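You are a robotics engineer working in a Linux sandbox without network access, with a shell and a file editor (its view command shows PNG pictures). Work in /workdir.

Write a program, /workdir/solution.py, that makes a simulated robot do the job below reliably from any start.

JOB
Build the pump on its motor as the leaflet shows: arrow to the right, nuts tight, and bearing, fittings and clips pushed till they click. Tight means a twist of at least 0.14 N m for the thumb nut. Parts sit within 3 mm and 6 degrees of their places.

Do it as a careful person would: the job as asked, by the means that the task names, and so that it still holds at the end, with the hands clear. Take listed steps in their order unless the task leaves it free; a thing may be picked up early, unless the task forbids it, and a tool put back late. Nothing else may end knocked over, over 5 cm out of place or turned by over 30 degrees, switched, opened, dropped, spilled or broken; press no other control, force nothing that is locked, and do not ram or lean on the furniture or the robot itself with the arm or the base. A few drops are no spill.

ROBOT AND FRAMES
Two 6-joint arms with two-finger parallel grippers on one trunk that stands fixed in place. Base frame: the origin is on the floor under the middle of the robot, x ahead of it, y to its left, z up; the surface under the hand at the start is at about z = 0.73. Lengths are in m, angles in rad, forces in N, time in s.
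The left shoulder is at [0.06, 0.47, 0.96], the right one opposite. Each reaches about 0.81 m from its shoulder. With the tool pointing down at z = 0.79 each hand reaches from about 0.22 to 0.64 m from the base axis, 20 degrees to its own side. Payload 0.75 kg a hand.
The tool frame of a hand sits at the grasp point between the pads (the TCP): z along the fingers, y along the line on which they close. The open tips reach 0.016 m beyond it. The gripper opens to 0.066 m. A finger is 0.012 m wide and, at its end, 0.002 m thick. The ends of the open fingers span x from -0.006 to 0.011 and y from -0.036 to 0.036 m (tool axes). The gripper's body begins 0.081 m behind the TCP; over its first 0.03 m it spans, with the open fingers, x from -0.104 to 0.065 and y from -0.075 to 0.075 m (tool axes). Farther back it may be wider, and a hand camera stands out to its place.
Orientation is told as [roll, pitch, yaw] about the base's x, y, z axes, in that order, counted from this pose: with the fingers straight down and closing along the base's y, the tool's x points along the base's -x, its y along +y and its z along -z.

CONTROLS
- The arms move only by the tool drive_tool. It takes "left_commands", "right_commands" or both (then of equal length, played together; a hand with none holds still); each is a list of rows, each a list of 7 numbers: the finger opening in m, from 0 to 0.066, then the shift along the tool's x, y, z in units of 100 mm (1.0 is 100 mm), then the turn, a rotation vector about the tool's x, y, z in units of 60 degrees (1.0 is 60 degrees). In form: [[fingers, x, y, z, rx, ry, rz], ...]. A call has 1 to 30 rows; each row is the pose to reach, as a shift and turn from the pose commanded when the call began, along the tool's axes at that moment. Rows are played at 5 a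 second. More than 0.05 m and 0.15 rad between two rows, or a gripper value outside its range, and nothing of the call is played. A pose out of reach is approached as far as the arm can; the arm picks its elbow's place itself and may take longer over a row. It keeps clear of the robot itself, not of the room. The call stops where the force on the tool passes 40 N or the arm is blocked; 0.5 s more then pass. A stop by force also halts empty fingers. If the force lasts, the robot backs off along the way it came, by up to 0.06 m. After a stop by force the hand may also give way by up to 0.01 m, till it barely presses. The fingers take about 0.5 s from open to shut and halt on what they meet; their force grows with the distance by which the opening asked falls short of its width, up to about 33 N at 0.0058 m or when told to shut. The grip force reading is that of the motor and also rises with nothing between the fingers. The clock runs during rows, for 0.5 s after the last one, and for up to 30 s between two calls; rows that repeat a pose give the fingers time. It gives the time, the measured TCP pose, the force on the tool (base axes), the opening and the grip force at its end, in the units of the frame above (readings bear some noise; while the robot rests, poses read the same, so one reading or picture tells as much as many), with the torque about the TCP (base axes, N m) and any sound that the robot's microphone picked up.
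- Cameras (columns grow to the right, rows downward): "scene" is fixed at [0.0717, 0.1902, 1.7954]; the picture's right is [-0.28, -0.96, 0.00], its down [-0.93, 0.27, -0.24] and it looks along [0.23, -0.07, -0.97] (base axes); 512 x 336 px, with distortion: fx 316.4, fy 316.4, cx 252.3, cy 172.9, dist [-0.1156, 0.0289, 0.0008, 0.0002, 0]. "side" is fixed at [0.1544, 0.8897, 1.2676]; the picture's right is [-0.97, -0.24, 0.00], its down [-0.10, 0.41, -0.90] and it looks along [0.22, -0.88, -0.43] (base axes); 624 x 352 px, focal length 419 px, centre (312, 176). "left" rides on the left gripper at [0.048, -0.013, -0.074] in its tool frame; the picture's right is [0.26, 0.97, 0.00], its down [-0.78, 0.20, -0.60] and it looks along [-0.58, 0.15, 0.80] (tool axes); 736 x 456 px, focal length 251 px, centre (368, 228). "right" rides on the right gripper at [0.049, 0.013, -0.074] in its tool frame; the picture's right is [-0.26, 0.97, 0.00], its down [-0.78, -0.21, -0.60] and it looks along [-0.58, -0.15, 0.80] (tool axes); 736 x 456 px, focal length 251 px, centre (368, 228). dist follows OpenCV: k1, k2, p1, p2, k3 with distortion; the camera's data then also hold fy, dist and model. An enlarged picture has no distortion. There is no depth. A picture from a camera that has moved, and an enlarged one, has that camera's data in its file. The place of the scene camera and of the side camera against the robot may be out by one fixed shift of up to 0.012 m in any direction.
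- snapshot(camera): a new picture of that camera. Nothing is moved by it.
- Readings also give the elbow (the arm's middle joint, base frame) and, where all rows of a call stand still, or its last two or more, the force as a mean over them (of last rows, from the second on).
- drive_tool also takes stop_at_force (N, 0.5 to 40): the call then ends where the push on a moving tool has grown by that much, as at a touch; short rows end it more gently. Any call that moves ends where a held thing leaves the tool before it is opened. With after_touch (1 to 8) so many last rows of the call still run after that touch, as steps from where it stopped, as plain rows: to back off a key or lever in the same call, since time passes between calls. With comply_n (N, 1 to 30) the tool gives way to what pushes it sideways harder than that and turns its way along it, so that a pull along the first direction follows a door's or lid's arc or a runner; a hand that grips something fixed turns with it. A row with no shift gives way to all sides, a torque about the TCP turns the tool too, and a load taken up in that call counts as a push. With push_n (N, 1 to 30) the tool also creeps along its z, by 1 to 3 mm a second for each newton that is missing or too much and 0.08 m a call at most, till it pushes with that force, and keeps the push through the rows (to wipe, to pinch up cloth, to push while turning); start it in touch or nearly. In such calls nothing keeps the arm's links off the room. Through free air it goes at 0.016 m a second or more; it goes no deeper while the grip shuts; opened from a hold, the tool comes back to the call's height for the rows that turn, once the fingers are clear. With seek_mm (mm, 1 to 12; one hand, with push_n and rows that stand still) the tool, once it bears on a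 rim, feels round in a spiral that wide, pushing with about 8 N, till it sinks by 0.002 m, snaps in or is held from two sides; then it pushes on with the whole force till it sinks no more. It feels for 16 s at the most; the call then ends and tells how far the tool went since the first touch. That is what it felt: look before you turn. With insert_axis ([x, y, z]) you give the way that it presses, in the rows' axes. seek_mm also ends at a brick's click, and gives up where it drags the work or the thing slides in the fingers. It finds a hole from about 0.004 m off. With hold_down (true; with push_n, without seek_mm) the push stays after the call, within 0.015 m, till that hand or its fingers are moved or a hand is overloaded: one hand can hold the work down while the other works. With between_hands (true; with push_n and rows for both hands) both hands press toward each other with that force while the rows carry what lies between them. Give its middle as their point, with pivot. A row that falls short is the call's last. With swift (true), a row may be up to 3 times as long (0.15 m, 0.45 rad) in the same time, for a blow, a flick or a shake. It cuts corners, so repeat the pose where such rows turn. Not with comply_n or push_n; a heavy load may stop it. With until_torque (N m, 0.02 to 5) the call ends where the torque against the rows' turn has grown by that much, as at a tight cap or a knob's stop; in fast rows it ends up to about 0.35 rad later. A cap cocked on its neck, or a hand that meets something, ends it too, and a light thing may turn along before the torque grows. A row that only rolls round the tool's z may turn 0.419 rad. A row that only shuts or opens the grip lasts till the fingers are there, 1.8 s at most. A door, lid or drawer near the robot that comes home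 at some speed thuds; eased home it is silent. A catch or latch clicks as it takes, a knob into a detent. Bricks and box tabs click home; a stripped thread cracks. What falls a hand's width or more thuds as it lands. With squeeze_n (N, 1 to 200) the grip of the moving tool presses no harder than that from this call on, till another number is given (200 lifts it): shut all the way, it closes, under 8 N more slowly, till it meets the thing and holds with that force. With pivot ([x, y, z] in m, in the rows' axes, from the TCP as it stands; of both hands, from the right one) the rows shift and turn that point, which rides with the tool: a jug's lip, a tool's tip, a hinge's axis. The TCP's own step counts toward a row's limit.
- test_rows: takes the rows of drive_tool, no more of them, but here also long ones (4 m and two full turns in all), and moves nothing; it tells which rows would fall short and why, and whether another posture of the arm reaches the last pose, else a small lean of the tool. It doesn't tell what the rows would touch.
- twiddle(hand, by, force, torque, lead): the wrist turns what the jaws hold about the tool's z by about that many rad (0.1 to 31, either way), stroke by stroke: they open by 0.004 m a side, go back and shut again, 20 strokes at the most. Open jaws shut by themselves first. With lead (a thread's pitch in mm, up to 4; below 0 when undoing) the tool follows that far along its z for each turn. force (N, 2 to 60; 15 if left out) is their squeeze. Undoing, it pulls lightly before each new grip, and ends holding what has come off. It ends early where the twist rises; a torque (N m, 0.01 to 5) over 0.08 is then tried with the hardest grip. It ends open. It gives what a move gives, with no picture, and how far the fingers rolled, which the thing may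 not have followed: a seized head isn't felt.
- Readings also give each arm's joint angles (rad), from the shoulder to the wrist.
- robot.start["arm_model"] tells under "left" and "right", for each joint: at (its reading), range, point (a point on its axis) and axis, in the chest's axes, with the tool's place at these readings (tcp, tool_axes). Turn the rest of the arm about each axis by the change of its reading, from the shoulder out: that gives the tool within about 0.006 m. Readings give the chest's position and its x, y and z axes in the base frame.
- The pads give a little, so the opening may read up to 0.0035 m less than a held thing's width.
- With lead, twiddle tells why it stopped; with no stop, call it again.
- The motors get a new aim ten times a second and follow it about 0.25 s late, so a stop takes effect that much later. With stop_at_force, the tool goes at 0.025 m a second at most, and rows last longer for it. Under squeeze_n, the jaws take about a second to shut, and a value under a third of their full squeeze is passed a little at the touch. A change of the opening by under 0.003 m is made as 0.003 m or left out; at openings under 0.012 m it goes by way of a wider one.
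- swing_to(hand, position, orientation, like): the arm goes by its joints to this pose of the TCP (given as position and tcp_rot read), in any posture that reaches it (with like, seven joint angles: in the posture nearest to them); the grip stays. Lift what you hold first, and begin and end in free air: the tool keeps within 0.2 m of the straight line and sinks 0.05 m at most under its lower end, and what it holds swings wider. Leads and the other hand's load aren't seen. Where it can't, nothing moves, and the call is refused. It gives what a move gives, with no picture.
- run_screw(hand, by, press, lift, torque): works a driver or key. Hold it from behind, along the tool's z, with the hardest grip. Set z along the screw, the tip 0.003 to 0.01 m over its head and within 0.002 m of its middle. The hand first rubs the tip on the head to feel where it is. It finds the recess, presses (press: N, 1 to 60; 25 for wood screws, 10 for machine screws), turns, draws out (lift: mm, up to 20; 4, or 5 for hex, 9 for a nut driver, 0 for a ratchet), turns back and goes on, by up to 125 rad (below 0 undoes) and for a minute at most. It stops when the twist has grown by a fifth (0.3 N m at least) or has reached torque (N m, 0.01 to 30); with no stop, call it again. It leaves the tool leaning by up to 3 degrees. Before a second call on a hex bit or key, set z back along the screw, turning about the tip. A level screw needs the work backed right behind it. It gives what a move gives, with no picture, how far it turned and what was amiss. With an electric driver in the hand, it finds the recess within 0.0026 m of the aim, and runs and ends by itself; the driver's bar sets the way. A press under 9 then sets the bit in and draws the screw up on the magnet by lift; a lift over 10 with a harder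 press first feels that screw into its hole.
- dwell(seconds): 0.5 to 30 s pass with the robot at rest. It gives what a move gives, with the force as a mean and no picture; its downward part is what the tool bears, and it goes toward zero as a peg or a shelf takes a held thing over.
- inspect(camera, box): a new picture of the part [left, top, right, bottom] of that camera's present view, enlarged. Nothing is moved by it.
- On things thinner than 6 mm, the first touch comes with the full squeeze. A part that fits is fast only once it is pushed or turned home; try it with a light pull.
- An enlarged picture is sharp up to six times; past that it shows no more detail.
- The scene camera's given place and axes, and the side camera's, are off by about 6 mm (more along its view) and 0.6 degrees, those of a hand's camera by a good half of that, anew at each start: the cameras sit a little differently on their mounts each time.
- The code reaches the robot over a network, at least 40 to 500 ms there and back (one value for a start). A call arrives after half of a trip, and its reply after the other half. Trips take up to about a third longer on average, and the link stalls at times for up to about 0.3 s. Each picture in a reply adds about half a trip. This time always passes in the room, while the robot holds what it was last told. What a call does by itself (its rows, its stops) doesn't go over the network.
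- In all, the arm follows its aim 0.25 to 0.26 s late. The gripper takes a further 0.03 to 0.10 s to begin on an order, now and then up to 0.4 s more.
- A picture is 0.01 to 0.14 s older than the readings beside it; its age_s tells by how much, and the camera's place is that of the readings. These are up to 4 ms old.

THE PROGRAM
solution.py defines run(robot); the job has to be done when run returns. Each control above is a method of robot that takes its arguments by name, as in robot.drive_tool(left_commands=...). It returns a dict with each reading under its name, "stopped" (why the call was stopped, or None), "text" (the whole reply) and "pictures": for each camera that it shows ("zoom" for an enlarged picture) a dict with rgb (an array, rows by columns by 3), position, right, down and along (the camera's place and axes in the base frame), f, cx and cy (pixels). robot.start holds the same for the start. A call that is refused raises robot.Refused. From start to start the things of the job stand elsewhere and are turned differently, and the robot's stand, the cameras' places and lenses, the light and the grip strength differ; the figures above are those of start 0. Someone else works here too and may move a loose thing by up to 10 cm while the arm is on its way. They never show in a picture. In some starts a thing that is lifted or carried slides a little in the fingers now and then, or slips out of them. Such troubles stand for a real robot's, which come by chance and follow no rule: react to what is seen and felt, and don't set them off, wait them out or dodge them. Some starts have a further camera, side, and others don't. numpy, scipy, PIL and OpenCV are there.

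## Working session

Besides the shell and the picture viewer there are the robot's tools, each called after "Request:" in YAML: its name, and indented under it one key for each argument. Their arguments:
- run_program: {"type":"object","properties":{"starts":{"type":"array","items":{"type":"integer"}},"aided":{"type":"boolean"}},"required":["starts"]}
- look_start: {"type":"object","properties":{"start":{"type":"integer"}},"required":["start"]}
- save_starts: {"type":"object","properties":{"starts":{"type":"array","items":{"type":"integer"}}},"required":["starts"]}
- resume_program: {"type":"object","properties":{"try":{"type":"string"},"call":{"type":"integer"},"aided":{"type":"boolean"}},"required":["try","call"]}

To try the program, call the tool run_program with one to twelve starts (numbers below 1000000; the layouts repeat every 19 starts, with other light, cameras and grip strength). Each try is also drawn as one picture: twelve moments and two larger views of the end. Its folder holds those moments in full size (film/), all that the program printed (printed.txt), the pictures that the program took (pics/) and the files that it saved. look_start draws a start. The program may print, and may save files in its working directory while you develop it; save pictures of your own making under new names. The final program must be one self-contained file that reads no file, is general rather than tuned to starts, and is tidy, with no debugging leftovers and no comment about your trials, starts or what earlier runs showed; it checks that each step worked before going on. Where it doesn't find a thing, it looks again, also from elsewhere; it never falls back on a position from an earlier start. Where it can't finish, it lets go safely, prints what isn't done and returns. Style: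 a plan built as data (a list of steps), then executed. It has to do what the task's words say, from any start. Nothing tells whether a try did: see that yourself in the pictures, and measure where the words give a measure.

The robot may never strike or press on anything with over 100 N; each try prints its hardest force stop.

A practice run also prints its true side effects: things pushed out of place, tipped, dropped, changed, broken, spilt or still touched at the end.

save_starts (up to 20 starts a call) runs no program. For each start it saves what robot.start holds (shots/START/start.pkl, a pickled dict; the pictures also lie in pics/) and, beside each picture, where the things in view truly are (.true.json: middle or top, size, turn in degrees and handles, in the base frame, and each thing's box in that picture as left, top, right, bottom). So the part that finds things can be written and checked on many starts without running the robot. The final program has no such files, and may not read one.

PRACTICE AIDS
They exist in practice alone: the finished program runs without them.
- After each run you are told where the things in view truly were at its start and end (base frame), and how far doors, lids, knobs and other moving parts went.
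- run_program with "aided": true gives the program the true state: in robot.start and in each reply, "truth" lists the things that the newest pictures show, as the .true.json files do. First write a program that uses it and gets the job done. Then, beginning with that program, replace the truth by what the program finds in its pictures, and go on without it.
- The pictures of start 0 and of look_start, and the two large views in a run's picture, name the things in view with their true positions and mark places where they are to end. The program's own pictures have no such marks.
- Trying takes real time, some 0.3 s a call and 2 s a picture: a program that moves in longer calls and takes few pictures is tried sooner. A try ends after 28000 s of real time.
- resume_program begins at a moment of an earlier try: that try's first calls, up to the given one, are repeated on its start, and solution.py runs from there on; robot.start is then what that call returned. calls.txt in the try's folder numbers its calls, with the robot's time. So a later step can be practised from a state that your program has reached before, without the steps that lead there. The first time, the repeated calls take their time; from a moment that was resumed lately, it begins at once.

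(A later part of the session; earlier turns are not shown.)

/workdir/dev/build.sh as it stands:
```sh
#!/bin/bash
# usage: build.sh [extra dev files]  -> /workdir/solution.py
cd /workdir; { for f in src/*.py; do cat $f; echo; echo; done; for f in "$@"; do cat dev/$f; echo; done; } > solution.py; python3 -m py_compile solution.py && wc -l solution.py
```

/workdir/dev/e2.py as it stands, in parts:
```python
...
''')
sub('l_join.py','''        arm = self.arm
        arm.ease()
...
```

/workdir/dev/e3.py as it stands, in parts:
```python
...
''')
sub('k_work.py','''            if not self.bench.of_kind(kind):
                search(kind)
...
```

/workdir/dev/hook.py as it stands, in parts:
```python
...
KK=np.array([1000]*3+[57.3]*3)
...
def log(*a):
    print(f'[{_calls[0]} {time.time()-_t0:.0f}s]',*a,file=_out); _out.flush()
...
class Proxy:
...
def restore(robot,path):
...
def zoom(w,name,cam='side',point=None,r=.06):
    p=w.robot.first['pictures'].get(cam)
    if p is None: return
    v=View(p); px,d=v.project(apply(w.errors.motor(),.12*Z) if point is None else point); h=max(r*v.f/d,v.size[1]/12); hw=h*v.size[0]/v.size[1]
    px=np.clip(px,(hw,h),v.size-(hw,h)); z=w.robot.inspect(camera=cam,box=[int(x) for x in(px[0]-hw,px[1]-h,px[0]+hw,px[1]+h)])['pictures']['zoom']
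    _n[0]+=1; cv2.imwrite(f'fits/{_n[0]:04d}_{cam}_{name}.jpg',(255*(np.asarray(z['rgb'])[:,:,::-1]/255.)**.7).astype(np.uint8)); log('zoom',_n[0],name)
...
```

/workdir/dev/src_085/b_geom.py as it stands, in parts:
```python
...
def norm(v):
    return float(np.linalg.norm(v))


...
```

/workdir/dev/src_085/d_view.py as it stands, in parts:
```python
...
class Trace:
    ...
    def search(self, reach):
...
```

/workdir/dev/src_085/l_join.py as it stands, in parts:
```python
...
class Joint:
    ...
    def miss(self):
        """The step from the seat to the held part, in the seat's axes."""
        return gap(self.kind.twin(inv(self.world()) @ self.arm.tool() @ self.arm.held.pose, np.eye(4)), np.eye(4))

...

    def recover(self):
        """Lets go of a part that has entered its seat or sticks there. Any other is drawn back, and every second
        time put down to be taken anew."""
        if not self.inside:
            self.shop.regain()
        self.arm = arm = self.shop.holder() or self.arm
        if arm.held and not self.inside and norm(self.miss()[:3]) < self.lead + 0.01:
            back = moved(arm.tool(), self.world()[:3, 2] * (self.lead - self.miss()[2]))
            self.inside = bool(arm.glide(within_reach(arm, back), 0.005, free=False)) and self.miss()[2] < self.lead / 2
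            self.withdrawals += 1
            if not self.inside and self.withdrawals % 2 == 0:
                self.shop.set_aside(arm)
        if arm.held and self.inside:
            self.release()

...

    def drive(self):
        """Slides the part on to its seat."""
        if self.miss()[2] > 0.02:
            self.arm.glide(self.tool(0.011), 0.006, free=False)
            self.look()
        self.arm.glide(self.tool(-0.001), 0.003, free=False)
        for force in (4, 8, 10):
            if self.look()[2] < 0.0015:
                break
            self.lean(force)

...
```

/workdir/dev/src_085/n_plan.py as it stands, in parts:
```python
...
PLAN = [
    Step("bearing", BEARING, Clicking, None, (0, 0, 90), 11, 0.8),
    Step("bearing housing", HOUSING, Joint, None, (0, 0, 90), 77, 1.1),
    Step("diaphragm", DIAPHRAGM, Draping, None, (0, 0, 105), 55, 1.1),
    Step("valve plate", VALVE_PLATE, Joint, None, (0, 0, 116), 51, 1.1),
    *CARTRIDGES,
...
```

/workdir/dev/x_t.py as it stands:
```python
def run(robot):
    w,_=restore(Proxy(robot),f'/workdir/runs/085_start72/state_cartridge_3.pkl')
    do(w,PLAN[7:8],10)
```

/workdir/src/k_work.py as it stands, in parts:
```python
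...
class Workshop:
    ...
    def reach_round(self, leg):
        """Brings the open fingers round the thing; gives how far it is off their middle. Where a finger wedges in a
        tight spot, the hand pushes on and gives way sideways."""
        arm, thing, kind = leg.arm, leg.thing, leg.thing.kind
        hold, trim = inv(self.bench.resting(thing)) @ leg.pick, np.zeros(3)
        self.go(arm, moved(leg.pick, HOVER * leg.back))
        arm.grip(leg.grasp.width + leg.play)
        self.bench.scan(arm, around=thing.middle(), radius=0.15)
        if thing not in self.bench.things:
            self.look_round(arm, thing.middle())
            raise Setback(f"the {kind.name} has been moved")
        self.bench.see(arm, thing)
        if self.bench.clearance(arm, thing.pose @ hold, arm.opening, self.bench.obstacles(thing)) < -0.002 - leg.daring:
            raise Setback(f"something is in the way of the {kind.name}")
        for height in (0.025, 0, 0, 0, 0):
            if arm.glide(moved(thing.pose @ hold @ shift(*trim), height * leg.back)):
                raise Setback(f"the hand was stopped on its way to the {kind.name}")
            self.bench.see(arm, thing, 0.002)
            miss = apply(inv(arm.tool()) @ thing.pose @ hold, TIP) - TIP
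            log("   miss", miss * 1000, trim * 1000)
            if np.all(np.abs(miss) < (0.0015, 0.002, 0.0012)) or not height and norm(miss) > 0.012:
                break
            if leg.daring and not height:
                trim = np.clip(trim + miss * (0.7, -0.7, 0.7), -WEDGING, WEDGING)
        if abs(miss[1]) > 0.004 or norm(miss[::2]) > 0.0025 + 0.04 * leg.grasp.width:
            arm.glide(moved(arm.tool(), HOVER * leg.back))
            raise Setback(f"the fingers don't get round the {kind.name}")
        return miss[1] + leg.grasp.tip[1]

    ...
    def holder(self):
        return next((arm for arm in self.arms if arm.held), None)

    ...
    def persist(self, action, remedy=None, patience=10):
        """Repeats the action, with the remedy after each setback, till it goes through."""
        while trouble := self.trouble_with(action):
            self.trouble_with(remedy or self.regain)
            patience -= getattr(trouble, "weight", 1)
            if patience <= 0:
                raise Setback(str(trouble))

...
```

View /workdir/dev/m.png

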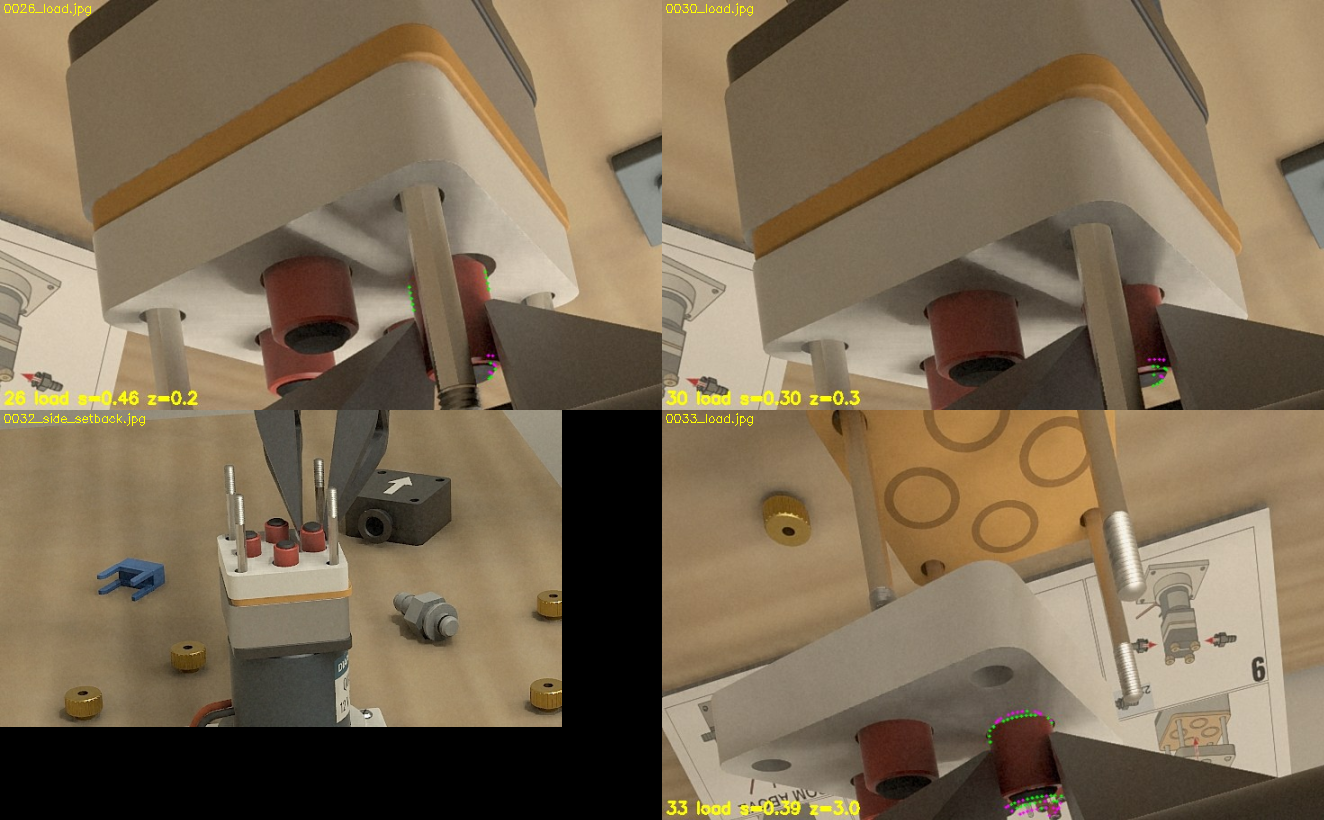

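```bash
cd /workdir && PYTHONPATH=. python3 - <<'E'
from dev.ed import *
sub('k_work.py','''            log("   miss", miss * 1000, trim * 1000)
            if np.all(np.abs(miss) < (0.0015, 0.002, 0.0012)) or not height and norm(miss) > 0.012:
                break
''','''            log("   miss", miss * 1000, trim * 1000)
            aside, short = miss[1], norm(miss[::2])
            if abs(aside) < 0.002 and short < 0.0014 + 0.2 * leg.daring or not height and short > 0.012:
                break
''')
sub('k_work.py','''if abs(miss[1]) > 0.004 or norm(miss[::2]) > 0.0025''','''if abs(aside) > 0.004 or short > 0.0025''')
sub('k_work.py','return miss[1] + leg.grasp.tip[1]','return aside + leg.grasp.tip[1]')
sub('l_join.py','''    def drive(self):
        self.loose = True
''','''    def recover(self):
        """Drawn back out of its bore, the part might take the loose plate with it."""
        if self.arm.held and norm(self.miss()[:2]) < 0.003 and self.miss()[2] < self.step.entry - 0.0005:
            self.inside = self.loose = True
        super().recover()

    def drive(self):
        self.loose = True
''')
E
dev/build.sh hook.py x_a.py x_t.py; grep -h "can't be made out\|doesn't go in" runs/0[5-8]*/out.txt | sed 's/.*SETBACK//' | sort | uniq -c; awk '/STEP cartridge 4/{f=1} f{print} /SAVED cartridge_4/{exit}' runs/085_start74/out.txt | grep "   J\|SETB\|load\|CHECK" | cut -c1-90
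```

```text
2666 solution.py
      4  the cartridge 4 can't be made out in the fingers
      1  the cartridge can't be made out in the fingers
     15  the diaphragm can't be made out in the fingers
      1  the thumb nut 1 doesn't go in
[449 795s] load 289 s=0.70 z=1.8 n=103 [ 9.27  0.24 27.39]
[452 808s] load 290 s=0.59 z=0.4 n=85 [ 9.27  0.23 27.57]
[452 808s]    J [ 1.1  0.5 53.8  0.1 -0.   0. ] F [ 2. -2. -0.] [([0.446, -0.048, 0.916], 
[454 811s] load 292 s=0.62 z=0.9 n=47 [ 8.91  0.31 27.91]
[454 811s]    J [-0.5 -0.2 12.8 -2.4 -0.3  0. ] F [ 0.  0. -0.] [([0.444, -0.048, 0.875], 
[456 818s] load 294 s=0.49 z=0.5 n=17 [ 9.25  0.19 27.76]
[456 818s]    J [ 0.9  0.6  6.4  1.4  0.2 -0. ] F [-1.  2.  0.] [([0.445, -0.048, 0.869], 
[458 826s] load 296 s=0.49 z=0.7 n=27 [ 9.06  0.22 27.86]
[458 826s]    J [ 1.1 -1.4  5.5 -1.3 -0.4 -0. ] F [-0.  1.  1.] [([0.445, -0.049, 0.868], 
[460 839s] load 298 s=0.37 z=0.5 n=15 [ 9.25  0.2  27.77]
[460 839s] load 299 s=0.38 z=0.2 n=15 [ 9.06  0.22 27.85]
[460 839s] SETBACK the cartridge 4 can't be made out in the fingers
[465 861s] load 301 s=0.66 z=0.7 n=77 [ 8.99  0.26 27.86]
[465 861s]    J [ 1.8 -2.1 58.9 -0.6 -0.2  0. ] F [ 1. -2.  0.] [([0.445, -0.05, 0.921], -
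[467 865s] load 303 s=0.61 z=0.6 n=40 [ 9.13  0.25 27.82]
[467 865s]    J [ 0.2  0.2 12.3  0.4  0.1  0. ] F [ 0. -1.  0.] [([0.443, -0.048, 0.875], 
[469 872s] load 305 s=0.52 z=0.7 n=28 [ 9.1   0.29 27.81]
[469 872s]    J [ 0.1 -0.1  5.8 -0.1 -0.1 -0. ] F [-1.  1. -1.] [([0.443, -0.048, 0.868], 
[471 878s] load 307 s=0.47 z=0.5 n=21 [ 9.2   0.25 27.81]
[471 878s]    J [ 0.4 -1.   4.7 -0.1  0.   0. ] F [ 1. -2.  2.] [([0.444, -0.049, 0.867], 
[474 884s]    CHECK cartridge 4 [ 0.24 -0.31  4.2  -0.14  0.01  0.  ]
[497 927s]    CHECK cartridge 4 [ 0.5   0.32 -0.82 -2.5   0.68 -0.  ]
```

Request:
resume_program:
  try: "085_start72"
  call: 458
  aided: true

```text
start 72: the program ran to its end; ended at 824 s after 52 calls; force stops 0; side effects: none; picture: runs/087_start72/film.png
truly, at the start (base frame, m): bearing housing middle [0.333, -0.119, 0.741], turned 80.0 degrees; pump diaphragm middle [0.654, -0.39, 0.735], turned -88.0 degrees; valve plate middle [0.667, 0.196, 0.736], turned 155.0 degrees; valve cartridge middle [0.36, -0.024, 0.739], turned -173.0 degrees; valve cartridge middle [0.544, -0.166, 0.749], turned 5.0 degrees; valve cartridge middle [0.441, -0.101, 0.739], turned -62.0 degrees; valve cartridge middle [0.324, 0.156, 0.739], turned -132.0 degrees; pump cover middle [0.391, -0.562, 0.745], turned -124.0 degrees; drive bearing middle [0.302, -0.048, 0.737], turned 118.0 degrees; thumb nut middle [0.36, -0.259, 0.737], turned 48.0 degrees; thumb nut middle [0.326, -0.385, 0.737], turned 95.0 degrees; thumb nut middle [0.613, -0.307, 0.737], turned 62.0 degrees; thumb nut middle [0.551, -0.357, 0.737], turned -125.0 degrees; port fitting middle [0.437, 0.215, 0.742], turned 90.0 degrees; port clip middle [0.5, -0.374, 0.737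], turned -22.0 degrees; port fitting middle [0.407, -0.379, 0.742], turned 115.0 degrees
truly, at the end (base frame, m): bearing housing middle [0.511, -0.201, 0.833], turned 90.0 degrees; pump diaphragm middle [0.509, -0.201, 0.842], turned 0.0 degrees; valve plate middle [0.511, -0.199, 0.854], turned 90.0 degrees; valve cartridge middle [0.526, -0.199, 0.862], turned -129.0 degrees; valve cartridge middle [0.494, -0.199, 0.861], turned 131.0 degrees; valve cartridge middle [0.51, -0.183, 0.861], turned -92.0 degrees; valve cartridge middle [0.511, -0.215, 0.861], turned -176.0 degrees; pump cover middle [0.391, -0.562, 0.745], turned -124.0 degrees; thumb nut middle [0.36, -0.259, 0.737], turned 48.0 degrees; thumb nut middle [0.326, -0.385, 0.737], turned 95.0 degrees; thumb nut middle [0.613, -0.307, 0.737], turned 62.0 degrees; thumb nut middle [0.551, -0.357, 0.737], turned -125.0 degrees; port fitting middle [0.437, 0.215, 0.742], turned 90.0 degrees; port clip middle [0.5, -0.374, 0.737], turned -22.0 degrees; port fitting middle [0.407, -0.379, 0.742], turned 115.0 degrees; port clip middle [0.576, -0.489, 0.737], turned -128.0 degrees
```

```bash
cd /workdir && cat > dev/x_t.py <<'E'
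def run(robot):
    w,_=restore(Proxy(robot),f'/workdir/runs/086_start72/state_setback2.pkl')
    j=PLAN[7].joint(w,PLAN[7]); j.arm=w.holder(); log('miss',j.miss()*KK); j.recover(); log('inside',j.inside); w.persist(j.work,j.recover); zoom(w,'end')
E
dev/build.sh hook.py x_a.py x_t.py; sed -n '/^\[13[2-9][0-9] /,/SAVED thumb_nut_3/p' runs/085_start76/out.txt | grep -v "sight\| load " | cut -c1-250 | head -90
```

```text
2666 solution.py
[1325 2485s]    twist 6.08 0.164 [3.5 4.1 0.9] [([0.482, 0.022, 0.897], -174.0, 0), ([0.482, -0.022, 0.897], -26.0, 0), ([0.438, -0.022, 0.897], -88.0, 0), ([0.438, 0.022, 0.897], 140.0, 0)]
[1326 2488s]    twist 6.12 0.085 [0.3 0.5 0.6] [([0.482, 0.022, 0.897], -174.0, 0), ([0.482, -0.022, 0.897], -25.0, 0), ([0.438, -0.022, 0.897], -89.0, 0), ([0.438, 0.022, 0.897], 140.0, 0)]
[1327 2490s]    twist 6.16 0.135 [0.2 0.1 1.7] [([0.482, 0.022, 0.897], -174.0, 0), ([0.482, -0.022, 0.897], -25.0, 0), ([0.438, -0.022, 0.897], -89.0, 0), ([0.438, 0.022, 0.897], 140.0, 0)]
[1332 2501s]    twist 6.23 0.185 [ 1.3 -0.1  1.3] [([0.482, 0.022, 0.897], -174.0, 0), ([0.482, -0.022, 0.897], -25.0, 0), ([0.438, -0.022, 0.897], -89.0, 0), ([0.438, 0.022, 0.897], 140.0, 0)]
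[1333 2505s]    twist 6.27 0.12 [-1.1 -3.7  1.6] [([0.482, 0.022, 0.897], -174.0, 0), ([0.482, -0.022, 0.897], -25.0, 0), ([0.438, -0.022, 0.897], -90.0, 0), ([0.438, 0.022, 0.897], 140.0, 0)]
[1334 2508s]    twist 6.31 0.181 [-5.7 -6.4  5.8] [([0.482, 0.022, 0.897], -174.0, 0), ([0.482, -0.022, 0.897], -25.0, 0), ([0.438, -0.022, 0.897], -90.0, 0), ([0.438, 0.022, 0.897], 140.0, 0)]
[1337 2512s]    TIGHT [0.16 0.18] 6.31111111111111
[1338 2513s]    CHECK thumb nut 2 [-0.43  0.77 -1.08  0.01  0.04  0.  ]
[1339 2513s] zoom 663 done
[1339 2513s] SAVED thumb_nut_2 call 1339 clock None
[1339 2513s] STEP thumb nut 3
[1339 2515s]    STROKES left 24.000000000000004 24
[1350 2533s]    ROBOT drive_tool stopped in row 4 (left hand): the held thing left the tool; the commanded pose is now the measured one []
[1350 2533s]    STOP stopped in row 4 (left hand): the held thing left the tool; the commanded pose is now the measured one [ 0.99  0.74  0.95 -0.35  1.27  1.28] [ 0.98  0.69  1.02 -0.34  1.2   1.19]
[1350 2533s]    twist 6.08 -0.033 [-2.6  2.8 -0.3] [([0.482, 0.022, 0.897], -174.0, 0), ([0.482, -0.022, 0.897], -25.0, 0), ([0.438, -0.022, 0.897], -90.0, 0), ([0.438, 0.022, 0.897], 140.0, 0)]
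[1360 2549s]    twist 6.16 0.045 [ 1.4 -2.   3.4] [([0.482, 0.022, 0.897], -174.0, 0), ([0.482, -0.022, 0.897], -25.0, 0), ([0.438, -0.022, 0.897], -90.0, 0), ([0.438, 0.022, 0.897], 139.0, 0)]
[1361 2554s]    twist 6.23 0.01 [ 2.  -2.1  1.7] [([0.482, 0.022, 0.897], -174.0, 0), ([0.482, -0.022, 0.897], -25.0, 0), ([0.438, -0.022, 0.897], -90.0, 0), ([0.438, 0.022, 0.897], 138.0, 0)]
[1362 2559s]    twist 6.31 -0.007 [ 0.5 -1.9 -1.8] [([0.482, 0.022, 0.897], -174.0, 0), ([0.482, -0.022, 0.897], -25.0, 0), ([0.438, -0.022, 0.897], -90.0, 0), ([0.438, 0.022, 0.897], 138.0, 0)]
[1363 2564s]    twist 6.39 0.04 [-0.5  1.3 -4. ] [([0.482, 0.022, 0.897], -174.0, 0), ([0.482, -0.022, 0.897], -25.0, 0), ([0.438, -0.022, 0.897], -90.0, 0), ([0.438, 0.022, 0.897], 138.0, 0)]
[1364 2569s]    twist 6.47 0.065 [-1.2  1.4 -4.3] [([0.482, 0.022, 0.897], -174.0, 0), ([0.482, -0.022, 0.897], -25.0, 0), ([0.438, -0.022, 0.897], -90.0, 0), ([0.438, 0.022, 0.897], 138.0, 0)]
[1365 2573s]    twist 6.52 0.251 [-3.7  3.3 -5.2] [([0.482, 0.022, 0.897], -174.0, 0), ([0.482, -0.022, 0.897], -25.0, 0), ([0.438, -0.022, 0.897], -90.0, 0), ([0.438, 0.022, 0.897], 137.0, 0)]
[1370 2586s]    twist 6.6 0.058 [-1.4 -0.7  4.7] [([0.482, 0.022, 0.897], -174.0, 0), ([0.482, -0.022, 0.897], -25.0, 0), ([0.438, -0.022, 0.897], -90.0, 0), ([0.438, 0.022, 0.897], 137.0, 0)]
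[1371 2591s]    twist 6.68 0.025 [ 1.3 -0.2  4.4] [([0.482, 0.022, 0.897], -174.0, 0), ([0.482, -0.022, 0.897], -25.0, 0), ([0.438, -0.022, 0.897], -90.0, 0), ([0.438, 0.022, 0.897], 137.0, 0)]
[1372 2595s]    twist 6.76 0.001 [ 1.2 -1.4  3.7] [([0.482, 0.022, 0.897], -174.0, 0), ([0.482, -0.022, 0.897], -25.0, 0), ([0.438, -0.022, 0.897], -90.0, 0), ([0.438, 0.022, 0.897], 137.0, 0)]
[1373 2599s]    twist 6.84 0.056 [ 0.1  0.7 -2.4] [([0.482, 0.022, 0.897], -174.0, 0), ([0.482, -0.022, 0.897], -25.0, 0), ([0.438, -0.022, 0.897], -90.0, 0), ([0.438, 0.022, 0.897], 137.0, 0)]
[1374 2604s]    twist 6.91 0.052 [-1.2  0.7 -5.4] [([0.482, 0.022, 0.897], -174.0, 0), ([0.482, -0.022, 0.897], -25.0, 0), ([0.438, -0.022, 0.897], -90.0, 0), ([0.438, 0.022, 0.897], 136.0, 0)]
[1375 2607s]    twist 6.97 0.091 [-3.7  2.1 -3.7] [([0.482, 0.022, 0.897], -174.0, 0), ([0.482, -0.022, 0.897], -25.0, 0), ([0.438, -0.022, 0.897], -90.0, 0), ([0.438, 0.022, 0.897], 136.0, 0)]
[1380 2620s]    twist 7.05 0.093 [ 1.6 -1.7  2.9] [([0.482, 0.022, 0.897], -174.0, 0), ([0.482, -0.022, 0.897], -25.0, 0), ([0.438, -0.022, 0.897], -90.0, 0), ([0.438, 0.022, 0.897], 136.0, 0)]
[1381 2625s]    twist 7.13 0.014 [ 0.7 -1.2  5.1] [([0.482, 0.022, 0.897], -174.0, 0), ([0.482, -0.022, 0.897], -25.0, 0), ([0.438, -0.022, 0.897], -90.0, 0), ([0.438, 0.022, 0.897], 136.0, 0)]
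[1382 2629s]    twist 7.21 -0.001 [ 1.4 -0.9  4.3] [([0.482, 0.022, 0.897], -174.0, 0), ([0.482, -0.022, 0.897], -25.0, 0), ([0.438, -0.022, 0.897], -90.0, 0), ([0.438, 0.022, 0.897], 135.0, 0)]
[1383 2633s]    twist 7.28 0.118 [ 0.6 -0.9 -0.3] [([0.482, 0.022, 0.897], -174.0, 0), ([0.482, -0.022, 0.897], -25.0, 0), ([0.438, -0.022, 0.897], -90.0, 0), ([0.438, 0.022, 0.897], 135.0, 0)]
[1384 2637s]    twist 7.32 0.129 [-1.2  1.3 -3.8] [([0.482, 0.022, 0.897], -174.0, 0), ([0.482, -0.022, 0.897], -25.0, 0), ([0.438, -0.022, 0.897], -90.0, 0), ([0.438, 0.022, 0.897], 135.0, 0)]
[1385 2641s]    twist 7.36 0.124 [-0.3 -1.  -3.1] [([0.482, 0.022, 0.897], -174.0, 0), ([0.482, -0.022, 0.897], -25.0, 0), ([0.438, -0.022, 0.897], -90.0, 0), ([0.438, 0.022, 0.897], 135.0, 0)]
[1390 2655s]    twist 7.44 -0.02 [ 1.1 -2.   4.5] [([0.482, 0.022, 0.897], -174.0, 0), ([0.482, -0.022, 0.897], -25.0, 0), ([0.438, -0.022, 0.897], -90.0, 0), ([0.438, 0.022, 0.897], 135.0, 0)]
[1391 2659s]    twist 7.52 0.04 [ 1.  -0.3  2.6] [([0.482, 0.022, 0.897], -174.0, 0), ([0.482, -0.022, 0.897], -25.0, 0), ([0.438, -0.022, 0.897], -90.0, 0), ([0.438, 0.022, 0.897], 134.0, 0)]
[1392 2664s]    twist 7.59 0.018 [ 0.8 -1.7  4.5] [([0.482, 0.022, 0.897], -174.0, 0), ([0.482, -0.022, 0.897], -25.0, 0), ([0.438, -0.022, 0.897], -90.0, 0), ([0.438, 0.022, 0.897], 134.0, 0)]
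[1393 2668s]    twist 7.67 0.071 [ 2.2 -0.9 -3.7] [([0.482, 0.022, 0.897], -174.0, 0), ([0.482, -0.022, 0.897], -25.0, 0), ([0.438, -0.022, 0.897], -90.0, 0), ([0.438, 0.022, 0.897], 134.0, 0)]
[1394 2672s]    twist 7.75 0.02 [-0.8  2.7 -2.4] [([0.482, 0.022, 0.897], -174.0, 0), ([0.482, -0.022, 0.897], -25.0, 0), ([0.438, -0.022, 0.897], -90.0, 0), ([0.438, 0.022, 0.897], 134.0, 0)]
[1395 2676s]    twist 7.81 -0.01 [-2.7  2.8 -3.4] [([0.482, 0.022, 0.897], -174.0, 0), ([0.482, -0.022, 0.897], -25.0, 0), ([0.438, -0.022, 0.897], -90.0, 0), ([0.438, 0.022, 0.897], 134.0, 0)]
[1400 2691s]    twist 7.89 0.07 [ 2.7 -1.9  2.6] [([0.482, 0.022, 0.897], -174.0, 0), ([0.482, -0.022, 0.897], -25.0, 0), ([0.438, -0.022, 0.897], -90.0, 0), ([0.438, 0.022, 0.897], 133.0, 0)]
[1401 2695s]    twist 7.96 0.039 [ 0.  -0.4  4.1] [([0.482, 0.022, 0.897], -174.0, 0), ([0.482, -0.022, 0.897], -25.0, 0), ([0.438, -0.022, 0.897], -90.0, 0), ([0.438, 0.022, 0.897], 133.0, 0)]
[1402 2700s]    twist 8.04 0.046 [ 2.  -1.2  1.3] [([0.482, 0.022, 0.897], -174.0, 0), ([0.482, -0.022, 0.897], -25.0, 0), ([0.438, -0.022, 0.897], -90.0, 0), ([0.438, 0.022, 0.897], 133.0, 0)]
[1403 2704s]    twist 8.12 0.094 [-1.3  2.5 -4.1] [([0.482, 0.022, 0.897], -174.0, 0), ([0.482, -0.022, 0.897], -25.0, 0), ([0.438, -0.022, 0.897], -90.0, 0), ([0.438, 0.022, 0.897], 133.0, 0)]
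[1404 2709s]    ROBOT drive_tool stopped in row 5 (left hand): the held thing left the tool; the commanded pose is now the measured one []
[1404 2709s]    STOP stopped in row 5 (left hand): the held thing left the tool; the commanded pose is now the measured one [ 0.7   0.72  1.01  0.43  1.24 -1.2 ] [ 0.72  0.7   0.99  0.45  1.25 -1.22]
[1404 2709s]    twist 8.2 -0.068 [-0.4  1.3  0.1] [([0.482, 0.022, 0.897], -174.0, 0), ([0.482, -0.022, 0.897], -25.0, 0), ([0.438, -0.022, 0.897], -90.0, 0), ([0.438, 0.022, 0.897], 133.0, 0)]
[1414 2726s]    twist 8.27 0.029 [-1.2 -1.8  5.9] [([0.482, 0.022, 0.897], -174.0, 0), ([0.482, -0.022, 0.897], -25.0, 0), ([0.438, -0.022, 0.897], -90.0, 0), ([0.438, 0.022, 0.897], 133.0, 0)]
[1415 2730s]    twist 8.35 0.062 [ 1.9 -2.5  5.7] [([0.482, 0.022, 0.897], -174.0, 0), ([0.482, -0.022, 0.897], -25.0, 0), ([0.438, -0.022, 0.897], -90.0, 0), ([0.438, 0.022, 0.897], 132.0, 0)]
[1416 2735s]    twist 8.43 0.03 [ 2.3 -1.6  1. ] [([0.482, 0.022, 0.897], -174.0, 0), ([0.482, -0.022, 0.897], -25.0, 0), ([0.438, -0.022, 0.897], -90.0, 0), ([0.438, 0.022, 0.897], 132.0, 0)]
[1417 2739s]    twist 8.51 0.139 [-0.2  0.5 -0.5] [([0.482, 0.022, 0.897], -174.0, 0), ([0.482, -0.022, 0.897], -25.0, 0), ([0.438, -0.022, 0.897], -90.0, 0), ([0.438, 0.022, 0.897], 132.0, 0)]
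[1418 2742s]    twist 8.55 0.138 [-0.9  0.8 -2.4] [([0.482, 0.022, 0.897], -174.0, 0), ([0.482, -0.022, 0.897], -25.0, 0), ([0.438, -0.022, 0.897], -90.0, 0), ([0.438, 0.022, 0.897], 132.0, 0)]
[1419 2745s]    twist 8.59 0.187 [-1.7  1.3 -3.2] [([0.482, 0.022, 0.897], -174.0, 0), ([0.482, -0.022, 0.897], -25.0, 0), ([0.438, -0.022, 0.897], -90.0, 0), ([0.438, 0.022, 0.897], 131.0, 0)]
[1421 2749s] SETBACK the thumb nut 3 doesn't get tight
[1422 2750s] zoom 677 setback
[1422 2750s] SAVED setback4 call 1422 clock None
[1422 2751s]    STROKES left 24.000000000000004 24
[1431 2779s]    twist 8.66 0.081 [ 2.4 -4.   0. ] [([0.482, 0.022, 0.897], -174.0, 0), ([0.482, -0.022, 0.897], -25.0, 0), ([0.438, -0.022, 0.897], -90.0, 0), ([0.438, 0.022, 0.897], 131.0, 0)]
[1432 2783s]    twist 8.74 0.14 [-3.9  4.7  1.8] [([0.482, 0.022, 0.897], -174.0, 0), ([0.482, -0.022, 0.897], -25.0, 0), ([0.438, -0.022, 0.897], -90.0, 0), ([0.438, 0.022, 0.897], 131.0, 0)]
[1433 2787s]    twist 8.78 0.017 [-4.4  4.6  3.4] [([0.482, 0.022, 0.897], -174.0, 0), ([0.482, -0.022, 0.897], -25.0, 0), ([0.438, -0.022, 0.897], -90.0, 0), ([0.438, 0.022, 0.897], 131.0, 0)]
[1434 2790s]    twist 8.82 -0.099 [-9.6 10.4  3.1] [([0.482, 0.022, 0.897], -174.0, 0), ([0.482, -0.022, 0.897], -25.0, 0), ([0.438, -0.022, 0.897], -90.0, 0), ([0.438, 0.022, 0.897], 131.0, 0)]
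[1443 2805s]    twist 8.9 0.017 [ 0.6 -1.3  5.5] [([0.482, 0.022, 0.897], -174.0, 0), ([0.482, -0.022, 0.897], -25.0, 0), ([0.438, -0.022, 0.897], -90.0, 0), ([0.438, 0.022, 0.897], 131.0, 0)]
[1444 2809s]    twist 8.97 0.101 [-0.5  0.4  6.1] [([0.482, 0.022, 0.897], -174.0, 0), ([0.482, -0.022, 0.897], -25.0, 0), ([0.438, -0.022, 0.897], -90.0, 0), ([0.438, 0.022, 0.897], 131.0, 0)]
[1445 2813s]    twist 9.01 0.219 [ 1.8 -1.4  4. ] [([0.482, 0.022, 0.897], -174.0, 0), ([0.482, -0.022, 0.897], -25.0, 0), ([0.438, -0.022, 0.897], -90.0, 0), ([0.438, 0.022, 0.897], 130.0, 0)]
[1446 2816s]    twist 9.05 -0.016 [-0.3  0.8  2.8] [([0.482, 0.022, 0.897], -174.0, 0), ([0.482, -0.022, 0.897], -25.0, 0), ([0.438, -0.022, 0.897], -90.0, 0), ([0.438, 0.022, 0.897], 130.0, 0)]
[1455 2841s]    twist 9.13 0.095 [-0.3 -0.2  4.9] [([0.482, 0.022, 0.897], -174.0, 0), ([0.482, -0.022, 0.897], -25.0, 0), ([0.438, -0.022, 0.897], -90.0, 0), ([0.438, 0.022, 0.897], 130.0, 0)]
[1456 2846s]    twist 9.21 0.066 [ 1.7 -2.3  3.8] [([0.482, 0.022, 0.897], -174.0, 0), ([0.482, -0.022, 0.897], -25.0, 0), ([0.438, -0.022, 0.897], -90.0, 0), ([0.438, 0.022, 0.897], 130.0, 0)]
[1457 2851s]    twist 9.29 0.068 [ 0.9 -1.   1.1] [([0.482, 0.022, 0.897], -174.0, 0), ([0.482, -0.022, 0.897], -25.0, 0), ([0.438, -0.022, 0.897], -90.0, 0), ([0.438, 0.022, 0.897], 130.0, 0)]
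[1458 2856s]    twist 9.36 0.076 [-0.8  0.2 -4.5] [([0.482, 0.022, 0.897], -174.0, 0), ([0.482, -0.022, 0.897], -25.0, 0), ([0.438, -0.022, 0.897], -90.0, 0), ([0.438, 0.022, 0.897], 129.0, 0)]
[1459 2861s]    twist 9.44 0.088 [-2.9  2.1 -5.6] [([0.482, 0.022, 0.897], -174.0, 0), ([0.482, -0.022, 0.897], -25.0, 0), ([0.438, -0.022, 0.897], -90.0, 0), ([0.438, 0.022, 0.897], 129.0, 0)]
[1460 2866s]    twist 9.5 0.158 [-2.3  1.1 -6.1] [([0.482, 0.022, 0.897], -174.0, 0), ([0.482, -0.022, 0.897], -25.0, 0), ([0.438, -0.022, 0.897], -90.0, 0), ([0.438, 0.022, 0.897], 129.0, 0)]
[1463 2872s]    TIGHT [0.14 0.22 0.16] 9.499999999999995
[1464 2873s]    CHECK thumb nut 3 [ 0.53  0.61 -0.83 -0.35 -0.14 -0.  ]
[1465 2873s] zoom 689 done
[1465 2873s] SAVED thumb_nut_3 call 1465 clock None
```

Request:
resume_program:
  try: "086_start72"
  call: 506
  aided: true

```text
start 72: the program ran to its end; ended at 863 s after 24 calls; force stops 0; side effects: none; picture: runs/088_start72/film.png
truly, at the start (base frame, m): bearing housing middle [0.333, -0.119, 0.741], turned 80.0 degrees; pump diaphragm middle [0.654, -0.39, 0.735], turned -88.0 degrees; valve plate middle [0.667, 0.196, 0.736], turned 155.0 degrees; valve cartridge middle [0.36, -0.024, 0.739], turned -173.0 degrees; valve cartridge middle [0.544, -0.166, 0.749], turned 5.0 degrees; valve cartridge middle [0.441, -0.101, 0.739], turned -62.0 degrees; valve cartridge middle [0.324, 0.156, 0.739], turned -132.0 degrees; pump cover middle [0.391, -0.562, 0.745], turned -124.0 degrees; drive bearing middle [0.302, -0.048, 0.737], turned 118.0 degrees; thumb nut middle [0.36, -0.259, 0.737], turned 48.0 degrees; thumb nut middle [0.326, -0.385, 0.737], turned 95.0 degrees; thumb nut middle [0.613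, -0.307, 0.737], turned 62.0 degrees; thumb nut middle [0.551, -0.357, 0.737], turned -125.0 degrees; port fitting middle [0.437, 0.215, 0.742], turned 90.0 degrees; port clip middle [0.5, -0.374, 0.737], turned -22.0 degrees; port fitting middle [0.407, -0.379, 0.742], turned 115.0 degrees
truly, at the end (base frame, m): bearing housing middle [0.511, -0.2, 0.833], turned 90.0 degrees; pump diaphragm middle [0.509, -0.2, 0.842], turned 0.0 degrees; valve plate middle [0.511, -0.2, 0.854], turned 90.0 degrees; valve cartridge middle [0.527, -0.199, 0.862], turned -129.0 degrees; valve cartridge middle [0.495, -0.199, 0.861], turned 131.0 degrees; valve cartridge middle [0.51, -0.183, 0.861], turned -92.0 degrees; valve cartridge middle [0.511, -0.215, 0.861], turned -176.0 degrees; pump cover middle [0.391, -0.562, 0.745], turned -124.0 degrees; thumb nut middle [0.36, -0.259, 0.737], turned 48.0 degrees; thumb nut middle [0.326, -0.385, 0.737], turned 95.0 degrees; thumb nut middle [0.613, -0.307, 0.737], turned 62.0 degrees; thumb nut middle [0.551, -0.357, 0.737], turned -125.0 degrees; port fitting middle [0.437, 0.215, 0.742], turned 90.0 degrees; port clip middle [0.5, -0.374, 0.737], turned -22.0 degrees; port fitting middle [0.407, -0.379, 0.742], turned 115.0 degrees; port clip middle [0.576, -0.489, 0.737], turned -128.0 degrees
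```

```bash
cd /workdir && python3 - <<'E'
import glob,re,numpy as np,collections
D=collections.defaultdict(list)
for f in sorted(glob.glob('runs/085_*/out.txt')+glob.glob('runs/079_*/out.txt')):
    line=f[5:16]+' '
    for l in open(f):
        if 'STROKES' in l: p=l.split('STROKES')[1].split(); lean=round(float(p[1])); side=p[0][0]
        m=re.search(r'TIGHT \[(.*)\] ([\d.]+)',l)
        if m:
            t=np.array(m.group(1).split(),float); t=t[t>0]; D[lean].append(t); line+=f'{side}{lean}:'+','.join(f'{x*100:.0f}' for x in t)+' '
    print(line)
for k in sorted(D): a=np.concatenate(D[k]); print(k,len(D[k]),np.quantile(a,[.1,.5,.9]))
E
```

```text
079_start53 r0:23,17 r0:24,17 r0:26,18 r0:18,21 r0:21,23 r0:23,21 r0:21,15 r0:21,20 
079_start54 
079_start55 r30:15,11,12,25,22 r0:21,18 r18:24,32 r24:21,16 r30:13,11,22,18 r0:27,14,23 r24:19,16 r18:29,28 
079_start56 r0:24,24 r0:14,21,20 r0:20,21 r0:18,15 r0:20,23 r0:21,17 r0:15,17 r0:23,21 
079_start57 l30:11,17,18 r24:15,23 l24:21,23 r24:11,26,18 l30:26,18 r24:14,23 l18:20,26 r30:14,20 
079_start58 r0:11,20,20 r0:23,24 r0:21,21 r0:28,20 r0:17,20 r0:23,20 r0:27,18 r0:20,20 
079_start59 l0:24,20 l0:23,20 l0:26,26 l0:28,24 l0:18,24 l0:21,21 l0:21,17 l0:28,23 
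079_start60 l18:23,17 r0:23,20 l0:26,28 r24:11,20,25 l18:16,14 r0:15,17 l0:20,21 r24:28,29 
079_start61 l36:17,25 r30:15,16 l30:17,21 r36:13,15,13,25 l42:17,16 r30:11,24,19 l30:27,33 r42:19,10,16,10,28 
079_start62 r30:16,13,24,19 r0:24,14,15 r24:11,20,21 r18:24,15 r30:17,20 r0:26,32 r24:21,19 r24:25,22 
079_start63 r30:12,14,17,15 r0:26,20 r24:22,20 r18:27,16 r30:18,20 r0:23,23 r24:24,30 r24:26,26 
079_start64 r0:18,26 r0:25,18 r0:24,26 r0:28,26 r0:21,28 r0:23,24 r0:17,20 r0:18,23 
085_start65 l0:20,24 l0:25,23 l0:21,20 l0:23,15 l0:24,26 l0:17,18 l0:27,28 l0:20,24 
085_start66 l0:29,20 l0:27,21 l0:21,27 l0:17,23 l0:23,17 l0:27,24 l0:27,19 l0:17,24 
085_start67 r0:27,23 r0:26,21 r0:23,17 r0:27,20 r0:27,26 r0:26,26 r0:21,24 r0:26,23 
085_start68 r0:28,28 r0:23,27 r0:21,22 r0:23,22 r0:17,20 r0:21,20 r0:21,21 r0:18,17 
085_start69 l0:23,17 l0:23,17 l0:20,26 l0:23,23 l0:20,23 l0:17,23 l0:21,23 l0:23,23 
085_start70 r30:12,21,17 r0:20,17 r18:20,27 r12:23,17 r30:18,25 r0:20,17 r18:22,17 r18:27,23 
085_start71 l0:24,21 l0:21,26 l0:27,20 l0:23,28 l0:23,20 l0:23,24 l0:20,20 l0:17,23 
085_start72 
085_start73 r0:21,20 r0:18,24 r0:17,15 r0:26,26 r0:23,23 r0:20,23 r0:20,17 r0:21,17 
085_start74 r30:29,22 r0:27,27 r18:17,18 r24:11,26,23 r30:37,23 r0:18,20 r24:18,24 r18:27,23 
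085_start75 r0:17,23 r0:24,23 r0:23,23 r0:15,27 r0:21,17 r0:28,24 r0:26,27 r0:26,18 
085_start76 l30:23,19 r18:16,23 l18:14,26 r30:27,29 l30:24,15 r24:16,18 l24:14,22,16 r30:22,22 
0 118 [0.17 0.21 0.27]
12 1 [0.176 0.2   0.224]
18 14 [0.157 0.23  0.273]
24 18 [0.14 0.21 0.26]
30 21 [0.12  0.185 0.267]
36 2 [0.13 0.16 0.25]
42 2 [0.1   0.16  0.226]
```

```bash
cd /workdir && grep -v "mark\|patch\|scan\|sight\|   \[\| load " runs/088_start72/out.txt | cut -c1-120 | head -20; cat dev/final.py; python3 dev/final.py /tmp/tidy.py; awk 'length>120{print FILENAME":"FNR": "length}' /tmp/tidy.py; python3 -m pyflakes /tmp/tidy.py 2>&1 | head
```

```text
[506 90s] miss [ 1.56  2.45  4.08  0.48 -0.85  0.  ]
[508 101s] inside True
[509 101s]    CHECK cartridge 4 [ 0.56  0.05  3.22 -0.3  -0.92  0.  ]
[509 103s]    PUSH right 0.0 0.002
[514 111s]    tip [1.   1.73 1.69]
[516 112s]    tip [-1.21 -0.59  1.68]
[518 114s]    tip [ 0.4   1.13 -1.06]
[523 129s]    pushed 4 [ 0.44  0.51 -4.97]
[525 138s]    pushed 8 [ 0.52  1.85 -7.53]
[529 145s]    CHECK cartridge 4 [ 0.2   0.15 -1.07 -1.03 -0.24  0.  ]
[530 146s] zoom 12 end
"""Builds the self-contained solution.py from src, without the development calls."""
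import ast,glob,re,sys
DEV={'log','note','keep_scan','trace_move','setback','bends'}
text='\n\n'.join(open(f).read().rstrip('\n')+'\n' for f in sorted(glob.glob('/workdir/src/*.py')))
lines=text.split('\n'); drop=set()
for node in ast.walk(ast.parse(text)):
    if isinstance(node,ast.Expr) and isinstance(node.value,ast.Call) and getattr(node.value.func,'id',None) in DEV:
        drop|=set(range(node.lineno-1,node.end_lineno))
out='\n'.join(l for i,l in enumerate(lines) if i not in drop)
ast.parse(out); assert not re.search(r'\bKK\b|\btr\(',out)
open(sys.argv[1] if len(sys.argv)>1 else '/workdir/solution.py','w').write(out); print(len(out.split('\n')),'lines; longest',max(map(len,out.split('\n'))))
2511 lines; longest 125
/tmp/tidy.py:1507: 121
/tmp/tidy.py:1555: 121
/tmp/tidy.py:2219: 122
/tmp/tidy.py:2455: 125
python3.13: No module named pyflakes
```

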